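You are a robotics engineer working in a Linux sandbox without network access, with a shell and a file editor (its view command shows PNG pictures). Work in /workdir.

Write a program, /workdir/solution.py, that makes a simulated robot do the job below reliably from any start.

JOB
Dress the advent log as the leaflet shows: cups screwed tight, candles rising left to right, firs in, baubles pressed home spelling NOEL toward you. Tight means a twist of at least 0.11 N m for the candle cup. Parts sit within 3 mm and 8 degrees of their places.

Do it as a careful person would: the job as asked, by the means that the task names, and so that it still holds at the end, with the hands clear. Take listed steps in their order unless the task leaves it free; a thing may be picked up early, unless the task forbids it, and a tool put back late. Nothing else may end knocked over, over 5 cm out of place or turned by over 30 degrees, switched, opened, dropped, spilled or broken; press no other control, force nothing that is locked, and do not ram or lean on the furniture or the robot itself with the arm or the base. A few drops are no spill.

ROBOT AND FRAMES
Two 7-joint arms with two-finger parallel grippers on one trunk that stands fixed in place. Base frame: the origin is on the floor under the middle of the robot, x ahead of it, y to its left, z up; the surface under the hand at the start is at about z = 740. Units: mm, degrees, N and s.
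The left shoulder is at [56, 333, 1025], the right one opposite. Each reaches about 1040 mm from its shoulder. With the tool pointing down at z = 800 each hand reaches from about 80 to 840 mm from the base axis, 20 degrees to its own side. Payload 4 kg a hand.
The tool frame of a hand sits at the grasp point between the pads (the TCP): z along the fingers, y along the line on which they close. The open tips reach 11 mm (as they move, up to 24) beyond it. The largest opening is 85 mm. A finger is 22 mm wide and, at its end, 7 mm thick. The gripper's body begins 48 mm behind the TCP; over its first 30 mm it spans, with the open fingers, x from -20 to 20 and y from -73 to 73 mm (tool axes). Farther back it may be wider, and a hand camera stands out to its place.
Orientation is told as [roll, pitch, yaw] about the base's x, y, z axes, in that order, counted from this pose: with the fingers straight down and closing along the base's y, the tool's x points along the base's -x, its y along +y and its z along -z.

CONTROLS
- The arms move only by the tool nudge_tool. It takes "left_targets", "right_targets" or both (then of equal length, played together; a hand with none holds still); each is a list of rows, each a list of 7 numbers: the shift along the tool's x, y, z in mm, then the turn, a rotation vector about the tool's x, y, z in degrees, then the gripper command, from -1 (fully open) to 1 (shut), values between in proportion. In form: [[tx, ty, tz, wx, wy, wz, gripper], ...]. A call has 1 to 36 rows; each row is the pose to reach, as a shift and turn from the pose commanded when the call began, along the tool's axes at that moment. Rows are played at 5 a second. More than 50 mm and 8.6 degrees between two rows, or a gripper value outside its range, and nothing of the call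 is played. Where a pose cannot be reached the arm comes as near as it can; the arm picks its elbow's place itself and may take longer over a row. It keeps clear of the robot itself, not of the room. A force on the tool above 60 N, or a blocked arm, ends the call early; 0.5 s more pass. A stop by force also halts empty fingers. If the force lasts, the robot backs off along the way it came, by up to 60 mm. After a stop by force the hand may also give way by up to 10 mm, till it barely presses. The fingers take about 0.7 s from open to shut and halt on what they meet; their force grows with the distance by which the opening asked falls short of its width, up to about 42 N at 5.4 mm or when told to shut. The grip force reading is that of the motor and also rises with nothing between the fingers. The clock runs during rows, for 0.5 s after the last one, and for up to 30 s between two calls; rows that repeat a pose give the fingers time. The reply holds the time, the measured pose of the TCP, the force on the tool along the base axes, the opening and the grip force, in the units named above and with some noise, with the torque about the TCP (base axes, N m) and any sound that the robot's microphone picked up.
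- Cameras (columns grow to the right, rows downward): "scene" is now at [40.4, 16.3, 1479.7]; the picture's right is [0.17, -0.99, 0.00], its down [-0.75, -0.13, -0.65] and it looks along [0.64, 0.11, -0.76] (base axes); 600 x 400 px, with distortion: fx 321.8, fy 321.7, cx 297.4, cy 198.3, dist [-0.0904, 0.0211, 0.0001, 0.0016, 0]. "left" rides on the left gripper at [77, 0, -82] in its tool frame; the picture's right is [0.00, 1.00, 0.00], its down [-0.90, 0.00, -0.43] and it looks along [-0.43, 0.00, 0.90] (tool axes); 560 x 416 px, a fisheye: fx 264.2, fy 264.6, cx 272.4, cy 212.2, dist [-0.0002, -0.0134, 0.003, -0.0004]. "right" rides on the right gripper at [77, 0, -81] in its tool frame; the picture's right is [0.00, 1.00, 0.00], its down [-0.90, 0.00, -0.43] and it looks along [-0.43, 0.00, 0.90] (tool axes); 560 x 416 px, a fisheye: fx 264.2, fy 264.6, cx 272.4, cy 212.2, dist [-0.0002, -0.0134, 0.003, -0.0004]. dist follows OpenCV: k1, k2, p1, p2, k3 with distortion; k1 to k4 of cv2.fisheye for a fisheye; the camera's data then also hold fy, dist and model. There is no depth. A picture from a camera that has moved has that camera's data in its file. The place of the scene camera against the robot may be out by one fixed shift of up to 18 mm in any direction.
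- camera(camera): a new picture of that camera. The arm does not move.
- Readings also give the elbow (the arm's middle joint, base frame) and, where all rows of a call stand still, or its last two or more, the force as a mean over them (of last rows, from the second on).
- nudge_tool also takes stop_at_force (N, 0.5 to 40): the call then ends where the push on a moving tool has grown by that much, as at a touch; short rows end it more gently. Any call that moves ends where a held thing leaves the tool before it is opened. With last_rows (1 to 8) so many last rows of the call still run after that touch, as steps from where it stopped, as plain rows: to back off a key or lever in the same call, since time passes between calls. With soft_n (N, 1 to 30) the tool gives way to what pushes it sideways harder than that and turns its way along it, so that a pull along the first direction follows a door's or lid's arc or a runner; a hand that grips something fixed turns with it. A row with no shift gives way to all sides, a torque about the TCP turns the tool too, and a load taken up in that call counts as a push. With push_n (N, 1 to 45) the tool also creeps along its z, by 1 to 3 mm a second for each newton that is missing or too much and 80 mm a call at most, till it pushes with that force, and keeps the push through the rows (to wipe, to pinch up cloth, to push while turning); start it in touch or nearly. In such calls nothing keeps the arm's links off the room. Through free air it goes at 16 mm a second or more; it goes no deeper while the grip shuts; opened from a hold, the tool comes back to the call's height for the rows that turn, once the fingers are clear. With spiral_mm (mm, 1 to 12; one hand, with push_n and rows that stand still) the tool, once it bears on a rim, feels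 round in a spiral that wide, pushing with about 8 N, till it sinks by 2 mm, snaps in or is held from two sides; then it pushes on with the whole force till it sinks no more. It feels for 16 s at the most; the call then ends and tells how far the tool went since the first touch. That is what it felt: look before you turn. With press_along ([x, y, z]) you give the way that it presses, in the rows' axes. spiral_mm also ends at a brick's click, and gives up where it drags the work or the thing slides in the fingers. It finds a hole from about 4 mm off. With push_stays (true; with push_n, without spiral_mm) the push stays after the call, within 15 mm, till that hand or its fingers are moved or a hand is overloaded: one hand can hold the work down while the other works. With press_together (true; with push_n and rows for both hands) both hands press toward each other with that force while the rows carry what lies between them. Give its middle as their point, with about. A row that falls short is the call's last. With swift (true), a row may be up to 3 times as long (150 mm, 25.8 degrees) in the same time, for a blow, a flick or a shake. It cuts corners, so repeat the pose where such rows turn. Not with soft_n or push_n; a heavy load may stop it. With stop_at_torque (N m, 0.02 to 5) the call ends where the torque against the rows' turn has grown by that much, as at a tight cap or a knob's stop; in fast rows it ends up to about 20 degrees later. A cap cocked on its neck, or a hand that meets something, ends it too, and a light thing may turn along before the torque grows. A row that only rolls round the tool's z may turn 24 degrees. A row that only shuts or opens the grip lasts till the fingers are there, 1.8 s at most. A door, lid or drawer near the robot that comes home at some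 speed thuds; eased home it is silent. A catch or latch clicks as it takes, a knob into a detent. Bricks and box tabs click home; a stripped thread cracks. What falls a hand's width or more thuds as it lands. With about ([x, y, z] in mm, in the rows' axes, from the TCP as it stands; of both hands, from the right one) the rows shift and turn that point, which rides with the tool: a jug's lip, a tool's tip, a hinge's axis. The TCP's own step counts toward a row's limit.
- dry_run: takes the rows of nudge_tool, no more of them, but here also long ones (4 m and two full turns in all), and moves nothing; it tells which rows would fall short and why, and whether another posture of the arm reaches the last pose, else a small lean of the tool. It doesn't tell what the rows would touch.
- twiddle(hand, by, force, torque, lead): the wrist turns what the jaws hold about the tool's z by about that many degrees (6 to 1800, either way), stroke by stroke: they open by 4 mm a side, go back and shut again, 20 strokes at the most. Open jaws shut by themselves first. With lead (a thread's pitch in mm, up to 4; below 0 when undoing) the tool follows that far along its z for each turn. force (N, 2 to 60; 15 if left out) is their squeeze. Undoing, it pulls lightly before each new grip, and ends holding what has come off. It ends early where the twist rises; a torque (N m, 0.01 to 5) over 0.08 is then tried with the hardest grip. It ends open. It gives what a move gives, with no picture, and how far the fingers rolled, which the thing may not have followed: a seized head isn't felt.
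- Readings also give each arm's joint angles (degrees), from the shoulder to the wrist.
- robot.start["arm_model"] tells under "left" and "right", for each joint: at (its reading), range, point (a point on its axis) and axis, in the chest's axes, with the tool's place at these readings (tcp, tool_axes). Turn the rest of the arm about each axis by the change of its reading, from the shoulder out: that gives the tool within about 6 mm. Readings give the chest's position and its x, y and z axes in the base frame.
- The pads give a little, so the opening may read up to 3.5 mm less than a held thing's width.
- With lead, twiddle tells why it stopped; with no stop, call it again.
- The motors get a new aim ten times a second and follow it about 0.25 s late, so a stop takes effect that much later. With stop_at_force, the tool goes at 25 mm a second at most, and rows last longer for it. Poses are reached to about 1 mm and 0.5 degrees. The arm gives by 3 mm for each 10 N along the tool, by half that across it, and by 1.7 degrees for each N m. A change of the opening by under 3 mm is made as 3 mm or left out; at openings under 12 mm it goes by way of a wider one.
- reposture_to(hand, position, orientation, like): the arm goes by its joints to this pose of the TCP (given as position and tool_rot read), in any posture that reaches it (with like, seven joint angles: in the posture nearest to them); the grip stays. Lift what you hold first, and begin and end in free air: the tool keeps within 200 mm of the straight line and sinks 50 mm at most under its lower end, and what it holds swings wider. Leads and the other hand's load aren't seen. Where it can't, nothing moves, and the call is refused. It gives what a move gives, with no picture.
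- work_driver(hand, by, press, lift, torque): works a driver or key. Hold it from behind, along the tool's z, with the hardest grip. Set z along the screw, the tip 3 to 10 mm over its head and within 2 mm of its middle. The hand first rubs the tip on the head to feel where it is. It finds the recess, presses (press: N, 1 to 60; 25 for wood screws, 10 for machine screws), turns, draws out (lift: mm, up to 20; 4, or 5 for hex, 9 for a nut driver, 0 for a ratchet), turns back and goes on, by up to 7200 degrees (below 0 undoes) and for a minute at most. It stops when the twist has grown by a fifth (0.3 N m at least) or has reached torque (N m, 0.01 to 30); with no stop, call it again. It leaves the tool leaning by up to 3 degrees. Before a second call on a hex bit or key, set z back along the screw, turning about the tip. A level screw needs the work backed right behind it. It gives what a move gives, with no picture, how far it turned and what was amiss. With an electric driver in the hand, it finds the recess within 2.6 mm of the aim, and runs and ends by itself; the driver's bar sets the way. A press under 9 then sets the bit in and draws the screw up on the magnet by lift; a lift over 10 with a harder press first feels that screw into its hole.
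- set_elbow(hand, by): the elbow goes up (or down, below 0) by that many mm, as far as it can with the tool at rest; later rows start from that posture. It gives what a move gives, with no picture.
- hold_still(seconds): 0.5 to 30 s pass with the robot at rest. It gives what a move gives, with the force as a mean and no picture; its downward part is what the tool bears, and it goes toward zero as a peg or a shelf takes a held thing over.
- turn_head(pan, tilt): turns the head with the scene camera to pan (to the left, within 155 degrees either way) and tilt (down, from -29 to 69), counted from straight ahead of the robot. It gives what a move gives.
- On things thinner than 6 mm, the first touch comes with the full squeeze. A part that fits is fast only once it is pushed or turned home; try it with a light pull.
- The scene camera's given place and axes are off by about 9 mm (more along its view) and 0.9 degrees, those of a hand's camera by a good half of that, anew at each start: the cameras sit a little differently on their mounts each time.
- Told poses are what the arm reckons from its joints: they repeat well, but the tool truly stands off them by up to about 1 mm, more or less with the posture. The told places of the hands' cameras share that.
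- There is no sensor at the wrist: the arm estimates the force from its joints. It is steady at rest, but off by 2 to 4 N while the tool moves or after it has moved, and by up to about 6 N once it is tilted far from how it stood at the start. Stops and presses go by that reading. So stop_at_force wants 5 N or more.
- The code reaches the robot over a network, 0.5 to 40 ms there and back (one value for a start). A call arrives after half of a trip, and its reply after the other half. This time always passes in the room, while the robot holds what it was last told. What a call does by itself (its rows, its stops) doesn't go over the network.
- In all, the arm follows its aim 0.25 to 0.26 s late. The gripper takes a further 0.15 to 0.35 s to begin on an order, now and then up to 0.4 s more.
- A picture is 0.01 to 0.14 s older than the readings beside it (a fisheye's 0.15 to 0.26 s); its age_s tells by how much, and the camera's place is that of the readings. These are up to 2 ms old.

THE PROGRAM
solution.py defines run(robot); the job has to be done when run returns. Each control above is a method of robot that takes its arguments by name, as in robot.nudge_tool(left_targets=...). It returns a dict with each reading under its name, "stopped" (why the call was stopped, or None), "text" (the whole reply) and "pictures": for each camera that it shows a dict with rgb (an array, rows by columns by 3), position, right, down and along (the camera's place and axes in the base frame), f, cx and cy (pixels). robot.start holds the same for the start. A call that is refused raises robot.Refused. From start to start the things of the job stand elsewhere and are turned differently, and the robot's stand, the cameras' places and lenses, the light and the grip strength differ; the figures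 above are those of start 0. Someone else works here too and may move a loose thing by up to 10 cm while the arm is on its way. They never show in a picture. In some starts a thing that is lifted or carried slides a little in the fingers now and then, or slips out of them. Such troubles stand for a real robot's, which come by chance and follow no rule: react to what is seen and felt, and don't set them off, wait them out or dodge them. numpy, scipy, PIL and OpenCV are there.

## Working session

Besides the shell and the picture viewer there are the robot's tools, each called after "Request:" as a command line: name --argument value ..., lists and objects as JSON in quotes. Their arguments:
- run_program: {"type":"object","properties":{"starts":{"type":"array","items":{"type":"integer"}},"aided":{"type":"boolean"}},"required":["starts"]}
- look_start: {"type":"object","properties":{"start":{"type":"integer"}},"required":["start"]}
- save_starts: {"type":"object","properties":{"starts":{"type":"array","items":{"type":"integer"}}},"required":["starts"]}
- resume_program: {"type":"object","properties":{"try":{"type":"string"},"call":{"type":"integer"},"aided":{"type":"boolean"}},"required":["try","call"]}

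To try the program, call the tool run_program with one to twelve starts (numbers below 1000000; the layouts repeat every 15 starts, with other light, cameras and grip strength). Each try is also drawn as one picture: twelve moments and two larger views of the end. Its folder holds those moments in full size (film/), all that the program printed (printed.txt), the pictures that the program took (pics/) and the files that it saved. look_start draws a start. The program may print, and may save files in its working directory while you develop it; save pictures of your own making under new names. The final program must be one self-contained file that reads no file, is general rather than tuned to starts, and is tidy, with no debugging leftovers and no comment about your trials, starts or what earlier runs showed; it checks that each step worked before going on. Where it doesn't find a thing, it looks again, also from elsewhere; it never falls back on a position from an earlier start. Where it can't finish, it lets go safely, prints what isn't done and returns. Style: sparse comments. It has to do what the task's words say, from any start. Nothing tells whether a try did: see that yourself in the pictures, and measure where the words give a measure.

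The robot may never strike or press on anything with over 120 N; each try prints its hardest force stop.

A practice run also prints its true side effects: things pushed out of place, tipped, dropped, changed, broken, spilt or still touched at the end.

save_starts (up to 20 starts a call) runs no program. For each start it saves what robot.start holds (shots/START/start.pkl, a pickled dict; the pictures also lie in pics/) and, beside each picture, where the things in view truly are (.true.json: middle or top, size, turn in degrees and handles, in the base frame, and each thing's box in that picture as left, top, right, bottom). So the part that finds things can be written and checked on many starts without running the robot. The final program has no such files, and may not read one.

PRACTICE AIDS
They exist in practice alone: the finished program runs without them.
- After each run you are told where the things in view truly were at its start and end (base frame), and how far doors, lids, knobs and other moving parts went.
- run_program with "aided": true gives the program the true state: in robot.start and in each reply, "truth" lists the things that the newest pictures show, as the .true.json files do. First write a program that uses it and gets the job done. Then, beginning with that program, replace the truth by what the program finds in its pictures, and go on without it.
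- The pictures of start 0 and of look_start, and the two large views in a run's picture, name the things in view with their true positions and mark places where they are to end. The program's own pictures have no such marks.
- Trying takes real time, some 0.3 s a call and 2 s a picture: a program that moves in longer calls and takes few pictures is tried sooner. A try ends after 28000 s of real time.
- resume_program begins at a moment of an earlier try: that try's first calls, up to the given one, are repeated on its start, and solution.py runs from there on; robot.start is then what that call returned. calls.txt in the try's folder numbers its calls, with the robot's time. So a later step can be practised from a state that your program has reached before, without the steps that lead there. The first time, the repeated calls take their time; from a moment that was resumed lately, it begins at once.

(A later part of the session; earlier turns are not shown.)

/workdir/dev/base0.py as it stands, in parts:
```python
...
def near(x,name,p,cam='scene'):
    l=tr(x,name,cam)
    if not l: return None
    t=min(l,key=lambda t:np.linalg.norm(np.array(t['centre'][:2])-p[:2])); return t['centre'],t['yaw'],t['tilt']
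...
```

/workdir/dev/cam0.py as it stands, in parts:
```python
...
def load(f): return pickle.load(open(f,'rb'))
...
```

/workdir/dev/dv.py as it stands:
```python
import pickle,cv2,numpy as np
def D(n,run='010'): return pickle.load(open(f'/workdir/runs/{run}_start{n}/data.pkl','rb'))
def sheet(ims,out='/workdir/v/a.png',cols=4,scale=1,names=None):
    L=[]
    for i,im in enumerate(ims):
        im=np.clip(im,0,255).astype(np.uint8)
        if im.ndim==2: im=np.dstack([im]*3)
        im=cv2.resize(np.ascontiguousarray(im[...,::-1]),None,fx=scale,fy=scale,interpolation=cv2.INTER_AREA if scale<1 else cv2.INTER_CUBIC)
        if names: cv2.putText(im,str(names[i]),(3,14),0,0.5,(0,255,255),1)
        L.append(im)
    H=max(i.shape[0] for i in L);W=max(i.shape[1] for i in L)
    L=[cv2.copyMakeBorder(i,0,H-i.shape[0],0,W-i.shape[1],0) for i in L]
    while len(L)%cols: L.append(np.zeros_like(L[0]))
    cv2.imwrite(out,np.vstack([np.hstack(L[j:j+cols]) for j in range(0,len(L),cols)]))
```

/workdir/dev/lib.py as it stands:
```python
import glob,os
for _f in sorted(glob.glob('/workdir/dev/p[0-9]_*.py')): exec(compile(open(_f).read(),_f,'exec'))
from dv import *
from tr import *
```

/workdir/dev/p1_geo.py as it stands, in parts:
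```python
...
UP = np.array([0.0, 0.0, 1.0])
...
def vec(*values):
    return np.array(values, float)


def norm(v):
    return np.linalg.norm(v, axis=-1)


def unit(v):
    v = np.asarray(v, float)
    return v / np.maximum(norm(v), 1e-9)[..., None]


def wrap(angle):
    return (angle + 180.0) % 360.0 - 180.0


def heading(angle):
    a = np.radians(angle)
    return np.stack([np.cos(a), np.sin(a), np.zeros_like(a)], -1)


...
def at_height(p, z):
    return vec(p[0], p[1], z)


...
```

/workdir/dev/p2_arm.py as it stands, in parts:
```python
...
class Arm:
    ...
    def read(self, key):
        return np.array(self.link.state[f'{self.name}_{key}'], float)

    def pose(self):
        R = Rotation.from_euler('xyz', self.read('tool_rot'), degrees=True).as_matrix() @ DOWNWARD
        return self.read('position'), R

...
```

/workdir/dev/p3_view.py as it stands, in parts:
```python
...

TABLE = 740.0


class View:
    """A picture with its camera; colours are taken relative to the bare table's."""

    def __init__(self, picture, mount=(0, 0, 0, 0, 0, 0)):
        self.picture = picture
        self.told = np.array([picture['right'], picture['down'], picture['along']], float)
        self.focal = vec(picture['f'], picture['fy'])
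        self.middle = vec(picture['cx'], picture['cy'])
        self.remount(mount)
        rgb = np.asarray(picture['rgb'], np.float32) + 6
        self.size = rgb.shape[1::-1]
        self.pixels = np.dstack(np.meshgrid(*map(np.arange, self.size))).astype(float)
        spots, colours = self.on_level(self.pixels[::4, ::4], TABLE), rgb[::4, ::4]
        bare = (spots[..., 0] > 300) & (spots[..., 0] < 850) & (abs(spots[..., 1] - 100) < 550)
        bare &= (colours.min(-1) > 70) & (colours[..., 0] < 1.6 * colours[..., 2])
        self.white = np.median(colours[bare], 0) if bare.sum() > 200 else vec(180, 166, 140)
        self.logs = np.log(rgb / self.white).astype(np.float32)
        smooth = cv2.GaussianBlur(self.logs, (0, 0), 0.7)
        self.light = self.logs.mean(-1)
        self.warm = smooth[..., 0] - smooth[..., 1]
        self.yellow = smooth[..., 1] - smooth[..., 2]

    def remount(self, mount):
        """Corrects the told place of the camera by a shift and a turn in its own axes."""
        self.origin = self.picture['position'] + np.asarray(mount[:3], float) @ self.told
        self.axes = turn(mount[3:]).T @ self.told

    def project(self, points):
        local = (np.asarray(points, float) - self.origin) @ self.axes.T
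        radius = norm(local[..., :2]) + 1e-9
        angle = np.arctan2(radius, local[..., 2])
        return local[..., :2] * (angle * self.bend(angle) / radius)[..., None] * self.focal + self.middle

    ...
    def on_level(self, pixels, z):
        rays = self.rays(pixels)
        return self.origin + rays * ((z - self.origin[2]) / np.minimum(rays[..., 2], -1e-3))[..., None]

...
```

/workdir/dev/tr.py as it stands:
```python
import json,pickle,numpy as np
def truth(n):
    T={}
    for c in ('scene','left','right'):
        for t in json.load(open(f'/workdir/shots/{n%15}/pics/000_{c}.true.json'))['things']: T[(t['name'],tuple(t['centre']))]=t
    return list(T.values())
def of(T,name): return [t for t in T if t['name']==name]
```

View /workdir/v/a.png

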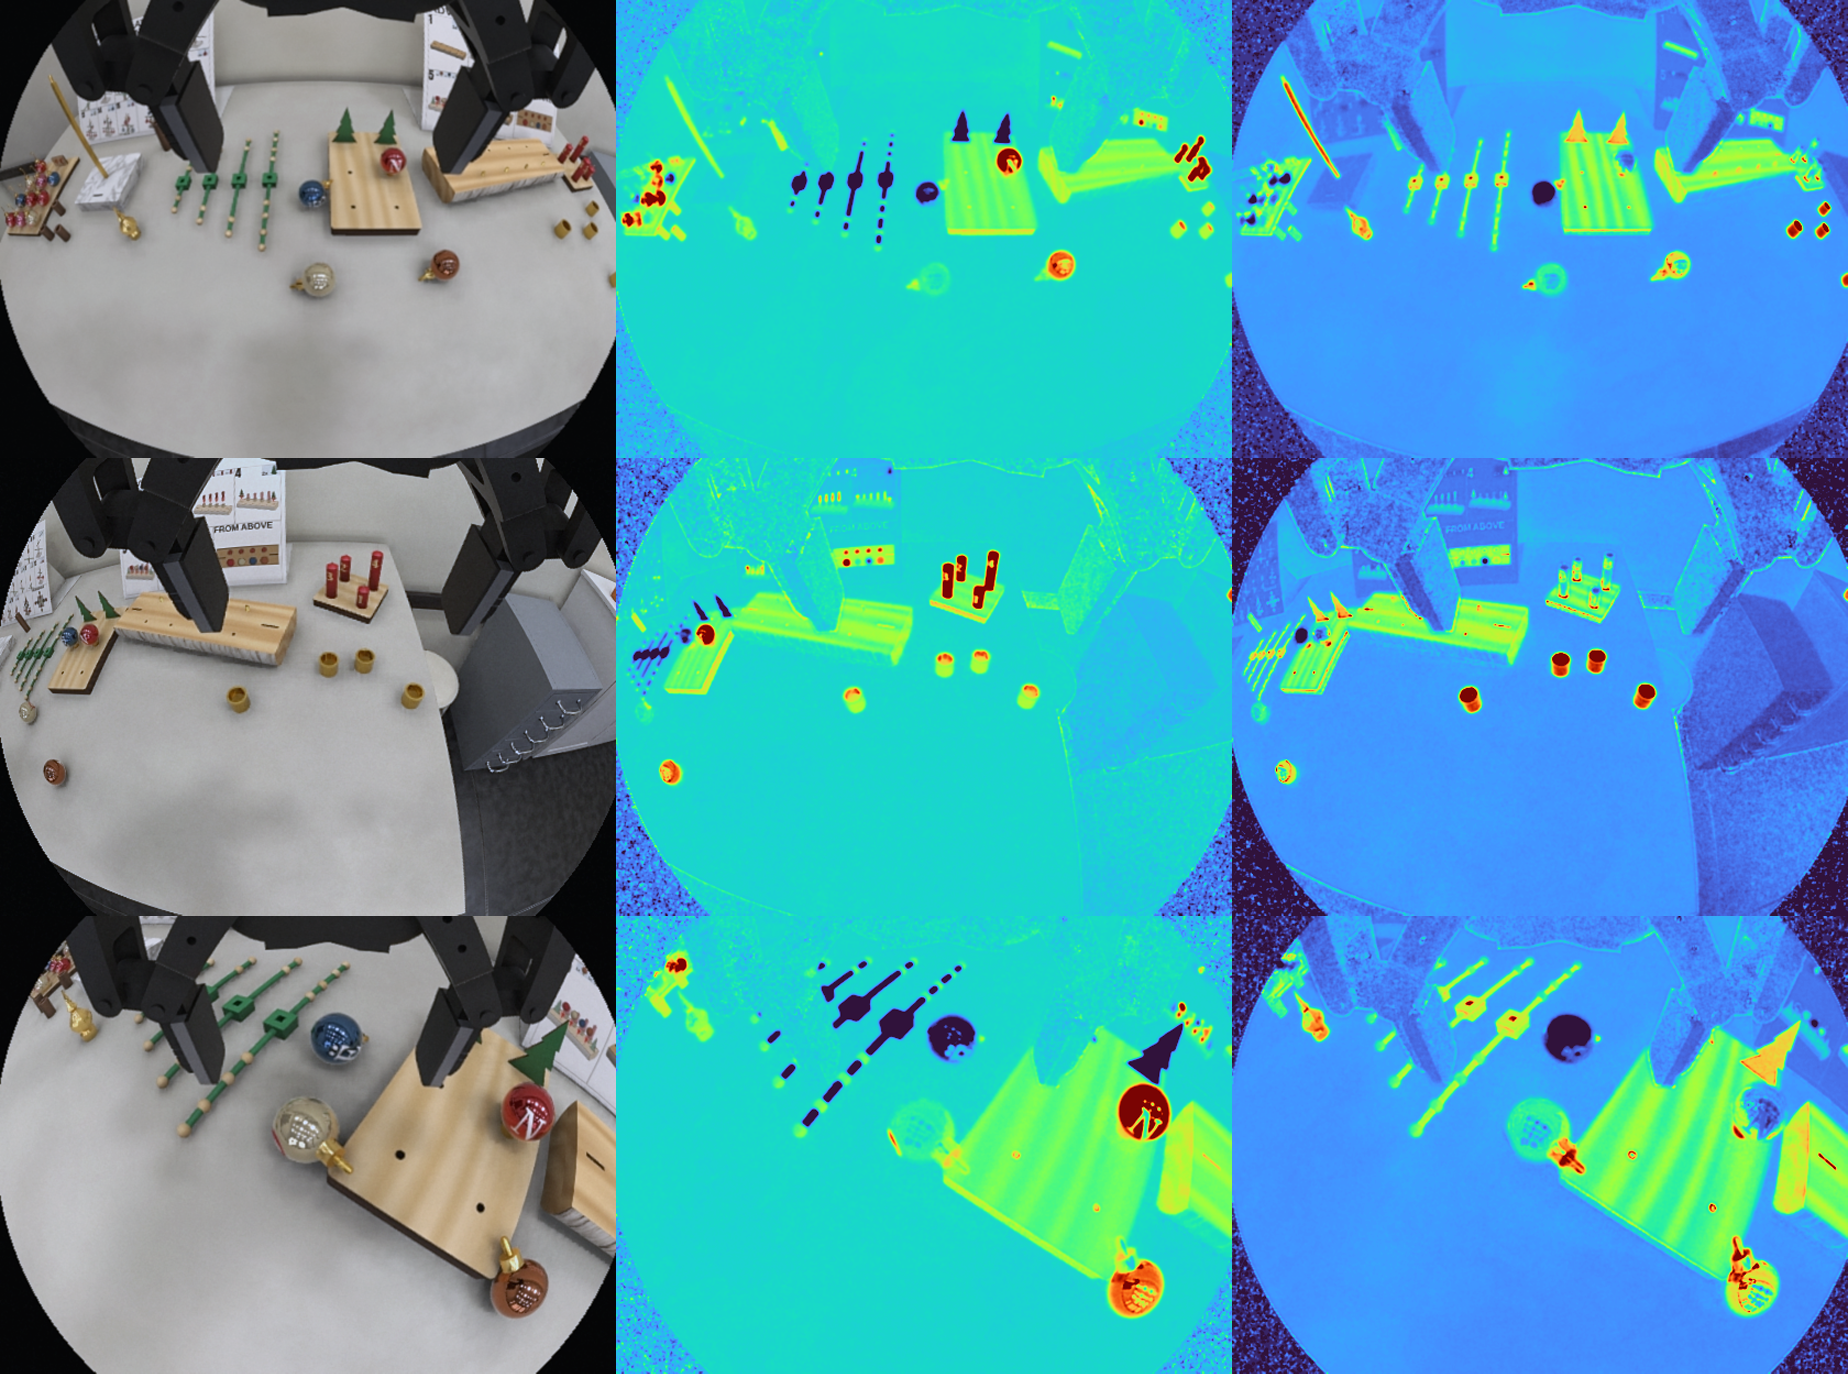

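```bash
cd /workdir/dev; cat > c3.py <<'E'
from lib import *
from collections import defaultdict
S=defaultdict(list)
def add(name,V,n,c,r):
    rays=V.rays(V.pixels); d=norm(np.cross(rays,c-V.origin)); m=(d<r)&(rays@(c-V.origin)>0)
    if m.sum(): S[name,n].append(np.c_[V.warm[m],V.yellow[m],V.light[m]])
for n in (16,19,20,28):
    d=D(n); T=d['T']
    B=of(T,'letter bauble')
    for k,P in d.items():
        if k in('T','scene'): continue
        V=View(P)
        if k.startswith('bau'):
            t=B[int(k[3])]; tl=t['tilt']; az=t['yaw']+(180 if tl>90 or n==20 and tl==91 else 0)
            pin=heading(az)*np.sin(np.radians(tl))-UP*np.cos(np.radians(tl)); c=vec(*t['centre'])-11*pin
            m=norm(np.cross(V.rays(V.pixels),c-V.origin))<14
            w,y=np.median(V.warm[m]),np.median(V.yellow[m]); name='E' if y<-.1 else 'N' if w>.8 else 'L' if w>.3 else 'O'
            add(name,V,n,c,17)
            if k[-1]=='b': add('cap',V,n,c+26*pin,3)
        if k.startswith('cup'): add('cup',V,n,vec(*of(T,'candle cup')[int(k[3])]['centre']),11)
        if k=='crack2':
            for t in of(T,'advent candle'): add('candle',V,n,vec(*t['centre'])+[0,0,t['size'][2]/2-12],5)
        if k=='fir': add('fir',V,n,vec(*of(T,'flat fir')[0]['centre']),6)
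        if k in('cal_left0','cal_right0'): add('log',V,n,at_height(of(T,'birch log')[0]['centre'],785),25)
        if k=='rack' : add('rack',V,n,at_height(of(T,'flat fir')[0]['centre'],760)-[120,40,0],14)
for (name,n),v in sorted(S.items()):
    v=np.vstack(v); q=np.percentile(v,[5,25,50,75,95],axis=0)
    print('%-7s'%name,n,' | '.join(' '.join('%5.2f'%x for x in q[:,j]) for j in range(3)))
E
python3 c3.py
```

```text
E       16 -0.53 -0.40 -0.34 -0.18  0.00 | -0.45 -0.37 -0.31 -0.17  0.00 | -1.67 -1.11 -0.91 -0.58 -0.17
E       19 -0.68 -0.42 -0.35 -0.24 -0.03 | -0.56 -0.40 -0.32 -0.28 -0.10 | -2.35 -1.27 -0.90 -0.64 -0.02
E       20 -0.66 -0.43 -0.36 -0.33 -0.13 | -0.48 -0.38 -0.32 -0.29 -0.09 | -1.88 -1.18 -0.97 -0.84 -0.35
E       28 -0.69 -0.42 -0.37 -0.34 -0.16 | -0.49 -0.37 -0.32 -0.30 -0.13 | -1.94 -1.19 -0.96 -0.82 -0.18
L       16  0.30  0.44  0.49  0.52  0.76 |  0.09  0.29  0.39  0.44  0.59 | -2.45 -1.24 -0.97 -0.81 -0.31
L       19  0.30  0.46  0.50  0.53  0.79 |  0.07  0.29  0.38  0.43  0.56 | -2.45 -1.27 -0.94 -0.78 -0.24
L       20  0.26  0.47  0.50  0.55  0.83 |  0.06  0.30  0.40  0.45  0.61 | -2.38 -1.27 -0.95 -0.79 -0.33
L       28  0.28  0.46  0.50  0.52  0.74 |  0.11  0.33  0.40  0.44  0.63 | -2.42 -1.26 -0.99 -0.85 -0.34
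N       16  0.06  0.68  0.98  1.14  1.79 | -0.17 -0.08 -0.03  0.01  0.22 | -2.48 -1.36 -1.00 -0.69 -0.04
N       19  0.03  0.75  1.01  1.18  1.75 | -0.18 -0.11 -0.06 -0.03  0.03 | -2.48 -1.43 -0.99 -0.75 -0.04
N       20  0.06  0.68  0.99  1.18  1.76 | -0.17 -0.07 -0.02  0.02  0.28 | -2.44 -1.42 -1.03 -0.74 -0.11
N       28  0.06  0.66  1.00  1.15  1.75 | -0.17 -0.08 -0.03  0.02  0.30 | -2.48 -1.38 -1.05 -0.70 -0.09
O       16 -0.00  0.04  0.05  0.06  0.08 |  0.00  0.11  0.16  0.18  0.20 | -0.75 -0.47 -0.33 -0.22  0.12
O       19  0.00  0.04  0.05  0.06  0.08 |  0.02  0.12  0.16  0.18  0.20 | -0.73 -0.45 -0.32 -0.22  0.13
O       20  0.01  0.05  0.06  0.07  0.10 |  0.03  0.13  0.17  0.19  0.23 | -0.74 -0.46 -0.35 -0.26  0.10
O       28  0.01  0.05  0.06  0.07  0.10 |  0.03  0.13  0.17  0.19  0.25 | -0.69 -0.44 -0.34 -0.24  0.10
candle  16  0.80  0.93  1.02  1.11  1.19 | -0.12 -0.11 -0.06  0.01  0.10 | -1.25 -1.14 -1.04 -0.86 -0.46
candle  19 -0.00  0.11  0.69  1.04  1.15 | -0.09 -0.05 -0.00  0.04  0.21 | -1.18 -1.07 -0.76 -0.09  0.07
candle  20  0.68  0.91  1.01  1.08  1.16 | -0.15 -0.12 -0.10 -0.06  0.02 | -1.13 -1.00 -0.89 -0.72 -0.47
candle  28  0.64  0.95  1.07  1.12  1.16 | -0.12 -0.10 -0.08 -0.05  0.00 | -1.17 -1.11 -1.04 -0.69 -0.46
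cap     16  0.05  0.12  0.16  0.20  0.35 |  0.15  0.23  0.27  0.43  0.55 | -0.92 -0.68 -0.54 -0.43 -0.24
cap     19  0.06  0.07  0.17  0.41  0.49 |  0.15  0.17  0.22  0.31  0.38 | -1.00 -0.89 -0.55 -0.36 -0.32
cap     20  0.06  0.11  0.19  0.20  0.38 |  0.14  0.19  0.31  0.53  0.57 | -0.77 -0.60 -0.49 -0.37 -0.33
cap     28  0.11  0.14  0.17  0.19  0.20 |  0.34  0.49  0.53  0.57  0.70 | -1.12 -0.81 -0.66 -0.47 -0.23
cup     16  0.03  0.16  0.17  0.20  0.28 |  0.04  0.38  0.48  0.69  0.95 | -0.95 -0.69 -0.57 -0.45 -0.32
cup     19  0.07  0.19  0.25  0.32  0.44 |  0.18  0.68  0.85  1.15  1.82 | -1.45 -1.11 -0.79 -0.51 -0.37
cup     20  0.11  0.17  0.20  0.26  0.31 |  0.21  0.41  0.67  0.84  1.05 | -1.13 -0.83 -0.64 -0.53 -0.43
cup     28  0.18  0.24  0.28  0.34  0.42 |  0.67  0.82  0.95  1.28  1.78 | -1.54 -1.21 -0.96 -0.79 -0.48
fir     16 -0.54 -0.53 -0.52 -0.51 -0.50 |  0.40  0.41  0.42  0.42  0.43 | -1.07 -1.05 -1.04 -1.03 -1.01
fir     19 -0.63 -0.62 -0.60 -0.59 -0.58 |  0.39  0.40  0.41  0.42  0.43 | -1.18 -1.16 -1.14 -1.12 -1.10
fir     20 -0.54 -0.53 -0.52 -0.48 -0.02 |  0.05  0.39  0.41  0.42  0.42 | -1.09 -1.06 -1.05 -1.03 -0.25
fir     28 -0.55 -0.54 -0.53 -0.52 -0.51 |  0.40  0.42  0.42  0.43  0.45 | -1.12 -1.10 -1.08 -1.06 -1.04
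log     16  0.14  0.14  0.16  0.18  0.20 |  0.24  0.25  0.28  0.31  0.35 | -0.16 -0.10 -0.03  0.03  0.07
log     19  0.14  0.14  0.16  0.19  0.20 |  0.24  0.25  0.28  0.31  0.35 | -0.17 -0.11 -0.04  0.01  0.04
log     20  0.13  0.14  0.16  0.18  0.20 |  0.23  0.24  0.28  0.31  0.34 | -0.19 -0.12 -0.05  0.01  0.05
log     28  0.14  0.14  0.16  0.18  0.20 |  0.23  0.25  0.28  0.31  0.34 | -0.18 -0.12 -0.06  0.00  0.03
rack    16  0.11  0.11  0.13  0.15  0.16 |  0.20  0.21  0.24  0.29  0.31 | -0.19 -0.16 -0.11 -0.08 -0.06
rack    19  0.10  0.11  0.12  0.14  0.15 |  0.20  0.20  0.23  0.27  0.29 | -0.26 -0.21 -0.15 -0.12 -0.08
rack    20  0.10  0.11  0.12  0.14  0.15 |  0.21  0.21  0.24  0.29  0.31 | -0.15 -0.13 -0.09 -0.06 -0.05
rack    28  0.11  0.12  0.13  0.15  0.17 |  0.20  0.21  0.24  0.28  0.30 | -0.29 -0.23 -0.17 -0.10 -0.08
```

```bash
cd /workdir/dev; cat >> p3_view.py <<'E'

    def tint(self, name):
        """How much each pixel looks like a material, from 0 to 1."""
        if name not in self.tints:
            share = 1.0
            for image, (low, high) in zip((self.warm, self.yellow, self.light), TINTS[name]):
                if low is not None:
                    share = share * np.clip(0.5 + (image - low) / (0.03 + 0.4 * abs(low)), 0, 1)
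                if high is not None:
                    share = share * np.clip(0.5 + (high - image) / (0.03 + 0.4 * abs(high)), 0, 1)
            self.tints[name] = share.astype(np.float32)
        return self.tints[name]

    def marks(self):
        """Pixels at the middles of dark spots in wood."""
        if 'marks' not in self.tints:
            bright = np.exp(self.light)
            around = cv2.morphologyEx(bright, cv2.MORPH_CLOSE, np.ones((17, 17), np.uint8))
            depth = 1 - bright / around
            labels, _ = ndimage.label((depth > 0.42) & (around > 0.45))
            spots = []
            for i, box in enumerate(ndimage.find_objects(labels), 1):
                box = tuple(slice(max(s.start - 5, 0), s.stop + 5) for s in box)
                reach = ndimage.distance_transform_edt(labels[box] != i)
                ring = (reach > 2.5) & (reach < 4.5)
                if self.tint('wood')[box][ring].mean() > 0.8 and depth[box][ring].max() < 0.36:
                    weight = np.maximum(depth[box] - 0.2, 0) * (reach < 2.5)
                    spots.append(np.average(self.pixels[box].reshape(-1, 2), 0, weight.ravel()))
            self.tints['marks'] = np.reshape(spots, (-1, 2))
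        return self.tints['marks']
E
python3 - <<'E'
s=open('/workdir/dev/p3_view.py').read()
s=s.replace('''TABLE = 740.0
''','''TABLE = 740.0

# Bounds on log red/green, log green/blue and log brightness.
TINTS = {
    'table': ((-0.06, 0.06), (-0.1, 0.085), (-0.8, None)),
    'wood': ((0.065, 0.32), (0.13, 0.52), (-0.8, None)),
    'brass': ((0.08, 0.62), (0.43, None), (-2.2, None)),
    'red': ((0.45, None), (None, 0.25), (-2.6, None)),
    'green': ((None, -0.22), (0.15, None), (-2.2, None)),
    'blue': ((None, -0.16), (None, -0.12), (-2.6, None)),
    'copper': ((0.33, 0.85), (0.18, 0.62), (-2.2, -0.4)),
    'champagne': ((0.02, 0.095), (0.085, 0.25), (-0.9, None)),
}
''').replace('''        self.yellow = smooth[..., 1] - smooth[..., 2]
''','''        self.yellow = smooth[..., 1] - smooth[..., 2]
        self.tints = {}
''')
open('/workdir/dev/p3_view.py','w').write(s)
E
cat > c4.py <<'E'
from lib import *
COL={'table':(90,90,90),'wood':(200,150,90),'brass':(255,255,0),'red':(255,0,0),'green':(0,200,0),'blue':(0,80,255),'copper':(255,0,255),'champagne':(0,255,255)}
def classes(V): return sum(V.tint(k)[...,None]*vec(*c) for k,c in COL.items())
if __name__=='__main__':
  ims=[]
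  for n,k in ((20,'sv_left'),(19,'sv_right'),(28,'bau1a'),(16,'cal_left2'),(20,'cal_right3'),(28,'cal_left4'),(19,'crack2'),(19,'rack'),(16,'cup1')):
    V=View(D(n)[k]); im=np.ascontiguousarray(np.clip(classes(V),0,255).astype(np.uint8))
    for m in V.marks(): cv2.circle(im,tuple(np.round(m).astype(int)),7,(255,255,255),1)
    ims+=[im[::-1,::-1]]
  sheet(ims,cols=3,scale=1.1)
E
python3 c4.py
```

```text
(no output)
```

View /workdir/v/a.png

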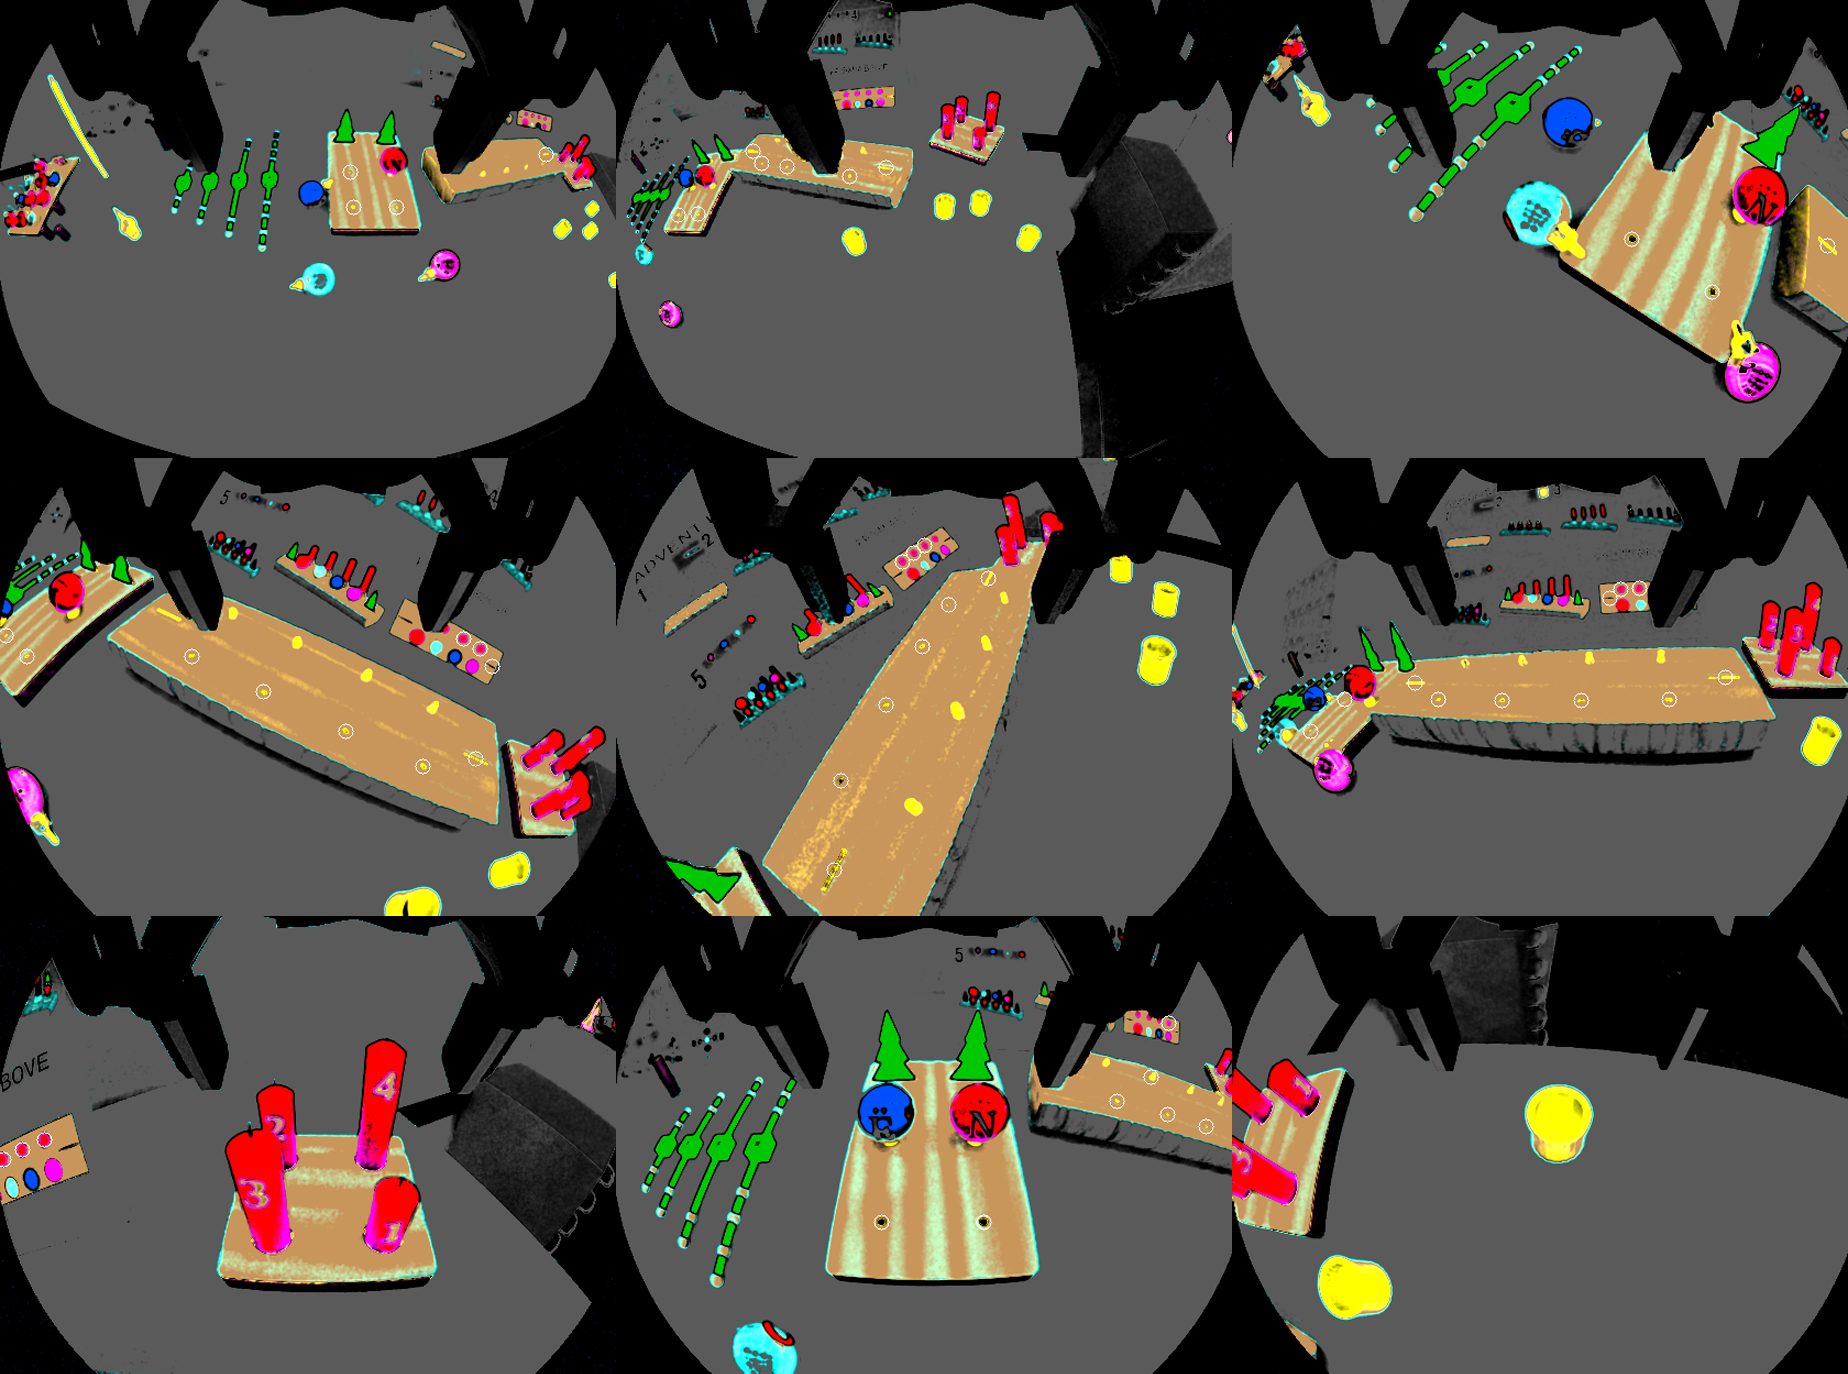

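```bash
cd /workdir/dev; cat > p4_boards.py <<'E'


# ---------------------------------------------------------------- log and racks

AREA = ((240.0, 900.0), (-600.0, 640.0))
CELL = 4.0
GRID = np.stack(np.meshgrid(*(np.arange(low, high, CELL) for low, high in AREA), indexing='ij'), -1)
ROW = (-99.0, -33.0, 33.0, 99.0)


def level(z):
    return np.dstack([GRID, np.full(GRID.shape[:2], z)])


class Board:
    """A flat piece of wood. Its own x runs to the right and its y to the back, seen from its front."""
    name, size, top, marks, laden = '', (0, 0), 0.0, (), ()

    def __init__(self, x, y, yaw):
        self.pose = vec(x, y, yaw)

    @property
    def yaw(self):
        return self.pose[2]

    def place(self, local, z=None):
        local = np.asarray(local, float)
        return (at_height(self.pose, self.top if z is None else z)
                + local[..., :1] * heading(self.yaw) + local[..., 1:] * heading(self.yaw + 90))

    def clearance(self, points):
        offset = np.asarray(points)[..., :2] - self.pose[:2]
        local = np.stack([offset @ heading(self.yaw)[:2], offset @ heading(self.yaw + 90)[:2]], -1)
        beyond = abs(local) - np.array(self.size) / 2
        return norm(np.maximum(beyond, 0)) + np.minimum(beyond.max(-1), 0)

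    @classmethod
    def find(cls, views, others=(), near=None, within=130.0):
        """Fits the outline to the wood in the pictures, then the holes; None if it is not there."""
        points = level(cls.top)
        votes = [v.at(v.tint('wood') - v.tint('table') + sum(map(v.tint, cls.laden)), points) for v in views]
        wood = np.clip(np.sum(votes, 0) / np.maximum(np.sum(np.abs(votes), 0), 1), -1, 1)
        for other in others:
            wood[other.clearance(points) < 0] = -0.5
        allowed = True if near is None else norm(GRID - near[:2]) < within
        half = int(norm(vec(*cls.size)) / 2 / CELL) + 6
        window = np.stack(np.mgrid[-half:half + 1, -half:half + 1], -1) * CELL
        best = (0.0, None)
        for yaw in np.arange(-180.0, 0.0, 3.0):
            outside = cls(0, 0, yaw).clearance(window)
            inner, rim, ring = outside < 0, (outside < 0) & (outside > -16), (outside > 0) & (outside < 16)
            kernel = 0.4 * inner / inner.sum() + 0.3 * rim / rim.sum() - 0.3 * ring / ring.sum()
            score = cv2.filter2D(wood, -1, kernel.astype(np.float32), borderType=cv2.BORDER_CONSTANT) * allowed
            i = np.unravel_index(score.argmax(), score.shape)
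            if score[i] > best[0]:
                best = (score[i], cls(*GRID[i], yaw))
        score, board = best
        if score < 0.5:
            return None
        board.score = score
        return board.orient(views)

    def orient(self, views):
        both = [self, type(self)(*self.pose[:2], wrap(self.yaw + 180))]
        counts = [board.snap(views) for board in both]
        return both[int(counts[1] > counts[0])]

    def pairs(self, view, within):
        """The marks that a picture shows, as (place on the board, pixel)."""
        pixels = view.marks()
        if not len(pixels) or not len(self.marks):
            return []
        gaps = norm(self.place(self.marks)[:, None] - view.on_level(pixels, self.top))
        return [(mark, pixels[row.argmin()]) for mark, row in zip(self.marks, gaps) if row.min() < within]

    def snap(self, views, within=14.0):
        """Corrects the pose by the marks; returns how many of them agree."""
        start, seen = self.pose.copy(), []
        for limit in (within, within / 2, within / 3):
            seen = [(view, *pair) for view in views for pair in self.pairs(view, limit)]

            def misses(pose):
                self.pose = pose
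                off = [view.project(self.place(mark)) - pixel for view, mark, pixel in seen]
                return np.concatenate(off + [(pose - start) / (12, 12, 3)])

            self.pose = least_squares(misses, self.pose, loss='soft_l1').x
        return len(seen)


class Log(Board):
    name, size, top = 'log', (360, 114), 785.0
    studs = [(x, 30.0) for x in ROW]
    holes = [(x, -30.0) for x in ROW]
    slots = [(-152.0, 0.0), (152.0, 0.0)]
    marks = holes + slots


class PickRack(Board):
    name, size, top = 'pick rack', (140, 230), 760.0
    holes = [(-35.0, -75.0), (35.0, -75.0), (-35.0, 0.0), (35.0, 0.0)]
    slots = [(-40.0, 82.0), (40.0, 82.0)]
    marks = holes + slots


class CandleRack(Board):
    name, size, top, laden = 'candle rack', (120, 120), 756.0, ('red',)
    holes = [(x, y) for y in (-32.0, 32.0) for x in (-32.0, 32.0)]

    def orient(self, views):
        return CandleRack(*self.pose[:2], (self.yaw + 135) % 90 - 135)


def calibrate(views, log):
    """Finds how the camera truly sits on the hand from several pictures of the log's holes."""
    state = np.concatenate([np.zeros(6), log.pose])

    def misses(values):
        log.pose = values[6:]
        for view in views:
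            view.remount(values[:6])
        off = [(view.project(log.place(mark)) - pixel) / 0.5 for view, mark, pixel in seen]
        return np.concatenate(off + [values[:6] / (3, 3, 4, 0.4, 0.4, 0.4)])

    for within in (16, 6, 3):
        seen = [(view, *pair) for view in views for pair in log.pairs(view, within)]
        state = least_squares(misses, state, loss='soft_l1', f_scale=1.5).x
        left_over = misses(state)
    return state[:6], len(seen), np.sqrt(np.mean(left_over ** 2))
E
cat > c5.py <<'E'
from lib import *
import time
np.set_printoptions(precision=2,suppress=True,linewidth=170)
M={}
for n in (16,19,20,28):
    d=D(n); T=d['T']; tp=lambda name:[(t['centre'][:2],t['yaw']) for t in of(T,name)]
    sv=[View(d['sv_left']),View(d['sv_right'])]
    t0=time.time(); log=Log.find(sv); pr=PickRack.find(sv,[log]); cr=CandleRack.find(sv,[log,pr])
    print(n,'log',log.pose,tp('birch log'),'pr',pr.pose,tp('pick rack'),'cr',cr.pose,tp('candle rack'),round(time.time()-t0,1))
    for h in ('left','right'):
        for keys in ([0,1,2,3,4],[0,2,3],[0,2,4]):
            vs=[View(d[f'cal_{h}{i}']) for i in keys if f'cal_{h}{i}' in d]; l=Log(*log.pose)
            m,c,r=calibrate(vs,l); print('   ',h,keys,m,c,round(r,2),l.pose)
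            M.setdefault((n,h),m)
pickle.dump(M,open('mounts.pkl','wb'))
E
python3 c5.py
```

```text
16 log [723.96 -84.05 -91.05] [([716.0, -80.0], -92.0)] pr [685.87 231.12 -89.42] [([684.0, 239.0], -89.0)] cr [ 736. -388.  -81.] [([737.0, -380.0], -82.0)] 0.8
    left [0, 1, 2, 3, 4] [ 1.72  0.01 -0.9  -0.61  0.1  -0.  ] 26 0.68 [715.5  -79.82 -91.81]
    left [0, 2, 3] [ 2.15  1.03 -0.94 -0.49  0.14 -0.12] 15 0.42 [715.68 -79.09 -91.7 ]
    left [0, 2, 4] [ 2.45 -2.48 -1.57 -1.03 -0.16  0.05] 17 0.62 [714.56 -80.4  -91.92]
    right [0, 1, 2, 3, 4] [ 3.72 -7.3  -0.16  0.05  0.41  0.62] 29 0.62 [715.57 -80.45 -91.92]
    right [0, 2, 3] [ 2.27 -5.51 -0.17  0.48  0.54  0.3 ] 17 0.55 [715.07 -81.17 -91.55]
    right [0, 2, 4] [ 2.9  -6.53 -0.13  0.28  0.52  0.4 ] 17 0.57 [715.12 -80.66 -91.66]
19 log [ 695.21  -74.65 -102.66] [([697.0, -65.0], -104.0)] pr [660.9  211.51 -89.11] [([665.0, 215.0], -90.0)] cr [ 792. -376. -120.] [([794.0, -360.0], -117.0)] 0.8
    left [0, 1, 2, 3, 4] [-2.26  2.23  6.18 -0.13  0.81 -0.06] 29 0.79 [ 697.35  -64.23 -103.21]
    left [0, 2, 3] [-0.19  1.58  5.29 -0.15  0.32  0.22] 17 0.4 [ 696.31  -64.5  -103.77]
    left [0, 2, 4] [ 0.27 -0.59  4.65 -0.46  0.05  0.32] 17 0.46 [ 695.42  -65.45 -103.92]
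    right [0, 1, 2, 3, 4] [ 7.29  3.79 12.31  0.11  0.66 -0.25] 27 0.82 [ 697.62  -64.31 -103.46]
    right [0, 2, 3] [ 8.17  3.85 12.83  0.1   0.46  0.07] 15 0.83 [ 697.97  -64.25 -103.92]
    right [0, 2, 4] [ 8.76  4.8  12.46  0.26  0.23 -0.02] 17 0.85 [ 697.98  -65.02 -103.83]
20 log [703.02 -86.53 104.76] [([702.0, -83.0], 104.0)] pr [671.95 203.98 -90.41] [([669.0, 212.0], -91.0)] cr [ 736. -364.  -81.] [([733.0, -364.0], -80.0)] 0.7
    left [0, 1, 2, 3, 4] [ 5.06  4.62  8.08  0.87  0.12 -0.01] 28 0.69 [701.58 -83.04 103.97]
    left [0, 2, 3] [ 4.61  2.61  7.91  0.47  0.09 -0.16] 16 0.63 [701.52 -83.81 104.19]
    left [0, 2, 4] [3.88 1.52 8.18 0.25 0.1  0.09] 17 0.55 [701.54 -84.5  103.94]
    right [0, 1, 2, 3, 4] [ 3.59 -3.   -8.29  0.13 -0.09  0.04] 29 0.55 [702.24 -84.13 103.97]
    right [0, 2, 3] [ 2.98 -1.35 -8.39  0.41 -0.09 -0.16] 17 0.55 [702.14 -84.81 104.1 ]
    right [0, 2, 4] [ 3.35 -2.89 -8.49  0.15  0.05 -0.14] 17 0.55 [702.2  -83.62 104.12]
28 log [669.02  21.15 -89.67] [([671.0, 16.0], -90.0)] pr [665.5  296.44 -94.  ] [([665.0, 294.0], -94.0)] cr [ 752. -268.  -90.] [([759.0, -268.0], -93.0)] 0.8
    left [0, 1, 2, 3, 4] [ 3.76 -0.89 -2.98 -0.02 -0.74 -0.27] 27 0.69 [671.16  16.05 -89.66]
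    left [0, 2, 3] [ 3.97  0.43 -2.93  0.2  -0.69 -0.25] 15 0.74 [671.36  16.71 -89.63]
    left [0, 2, 4] [ 1.39 -0.61 -2.79 -0.02 -0.51 -0.33] 17 0.54 [671.67  14.87 -89.53]
    right [0, 1, 2, 3, 4] [-1.88 -0.64  3.86 -0.48  0.37  0.47] 27 0.55 [671.31  15.34 -89.9 ]
    right [0, 2, 3] [-2.88  1.16  3.98 -0.12  0.36  0.42] 15 0.42 [671.19  14.41 -89.78]
    right [0, 2, 4] [-1.84 -1.02  3.54 -0.49  0.36  0.47] 17 0.52 [670.75  15.41 -89.85]
```

```bash
cd /workdir/dev; cat > c6.py <<'E'
from lib import *
M=pickle.load(open('mounts.pkl','rb'))
def VW(n,k):
    P=D(n)[k]; return View(P,M[n,P['hand']])
def patch(V,c,ex,ey,w,h,res=0.2,img=None):
    u,v=np.meshgrid(np.arange(-w/2,w/2+1e-6,res),np.arange(h/2,-h/2-1e-6,-res))
    X=c+u[...,None]*ex+v[...,None]*ey
    return V.at(np.exp(V.logs)*190 if img is None else img,X)
def grid(im,res=0.2,step=10):
    im=im.copy(); h,w=im.shape[:2]; s=int(step/res)
    for y in range((h//2)%s,h,s):
        for x in range((w//2)%s,w,s): im[max(y-1,0):y+1,max(x-1,0):x+1]=(0,255,255)
    return im
if __name__=='__main__':
  ims=[]
  for n in (16,28):
    T=D(n)['T']; V=VW(n,'fir'); t=of(T,'flat fir')[0]
    ims.append(grid(patch(V,vec(*t['centre']),heading(t['yaw']),UP,70,110)))
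  for n,k,i in ((16,'cup0',0),(16,'cup1',1),(28,'cal_right1',1)):
    T=D(n)['T']; V=VW(n,k); c=vec(*of(T,'candle cup')[i]['centre']); a=unit(c-V.origin); ex=unit(np.cross(a,UP))
    ims.append(grid(patch(V,c,ex,np.cross(ex,a),70,110)))
  for n in (16,20):
    T=D(n)['T']; V=VW(n,'crack2')
    for t in of(T,'advent candle')[:]:
        if n==20 and t['size'][2]>70: continue
        c=vec(*t['centre']); ex=unit(np.cross(c-V.origin,UP)); ims.append(grid(patch(V,at_height(c,806),ex,UP,70,110)))
  sheet(ims,cols=5)
E
python3 c6.py
```

```text
(no output)
```

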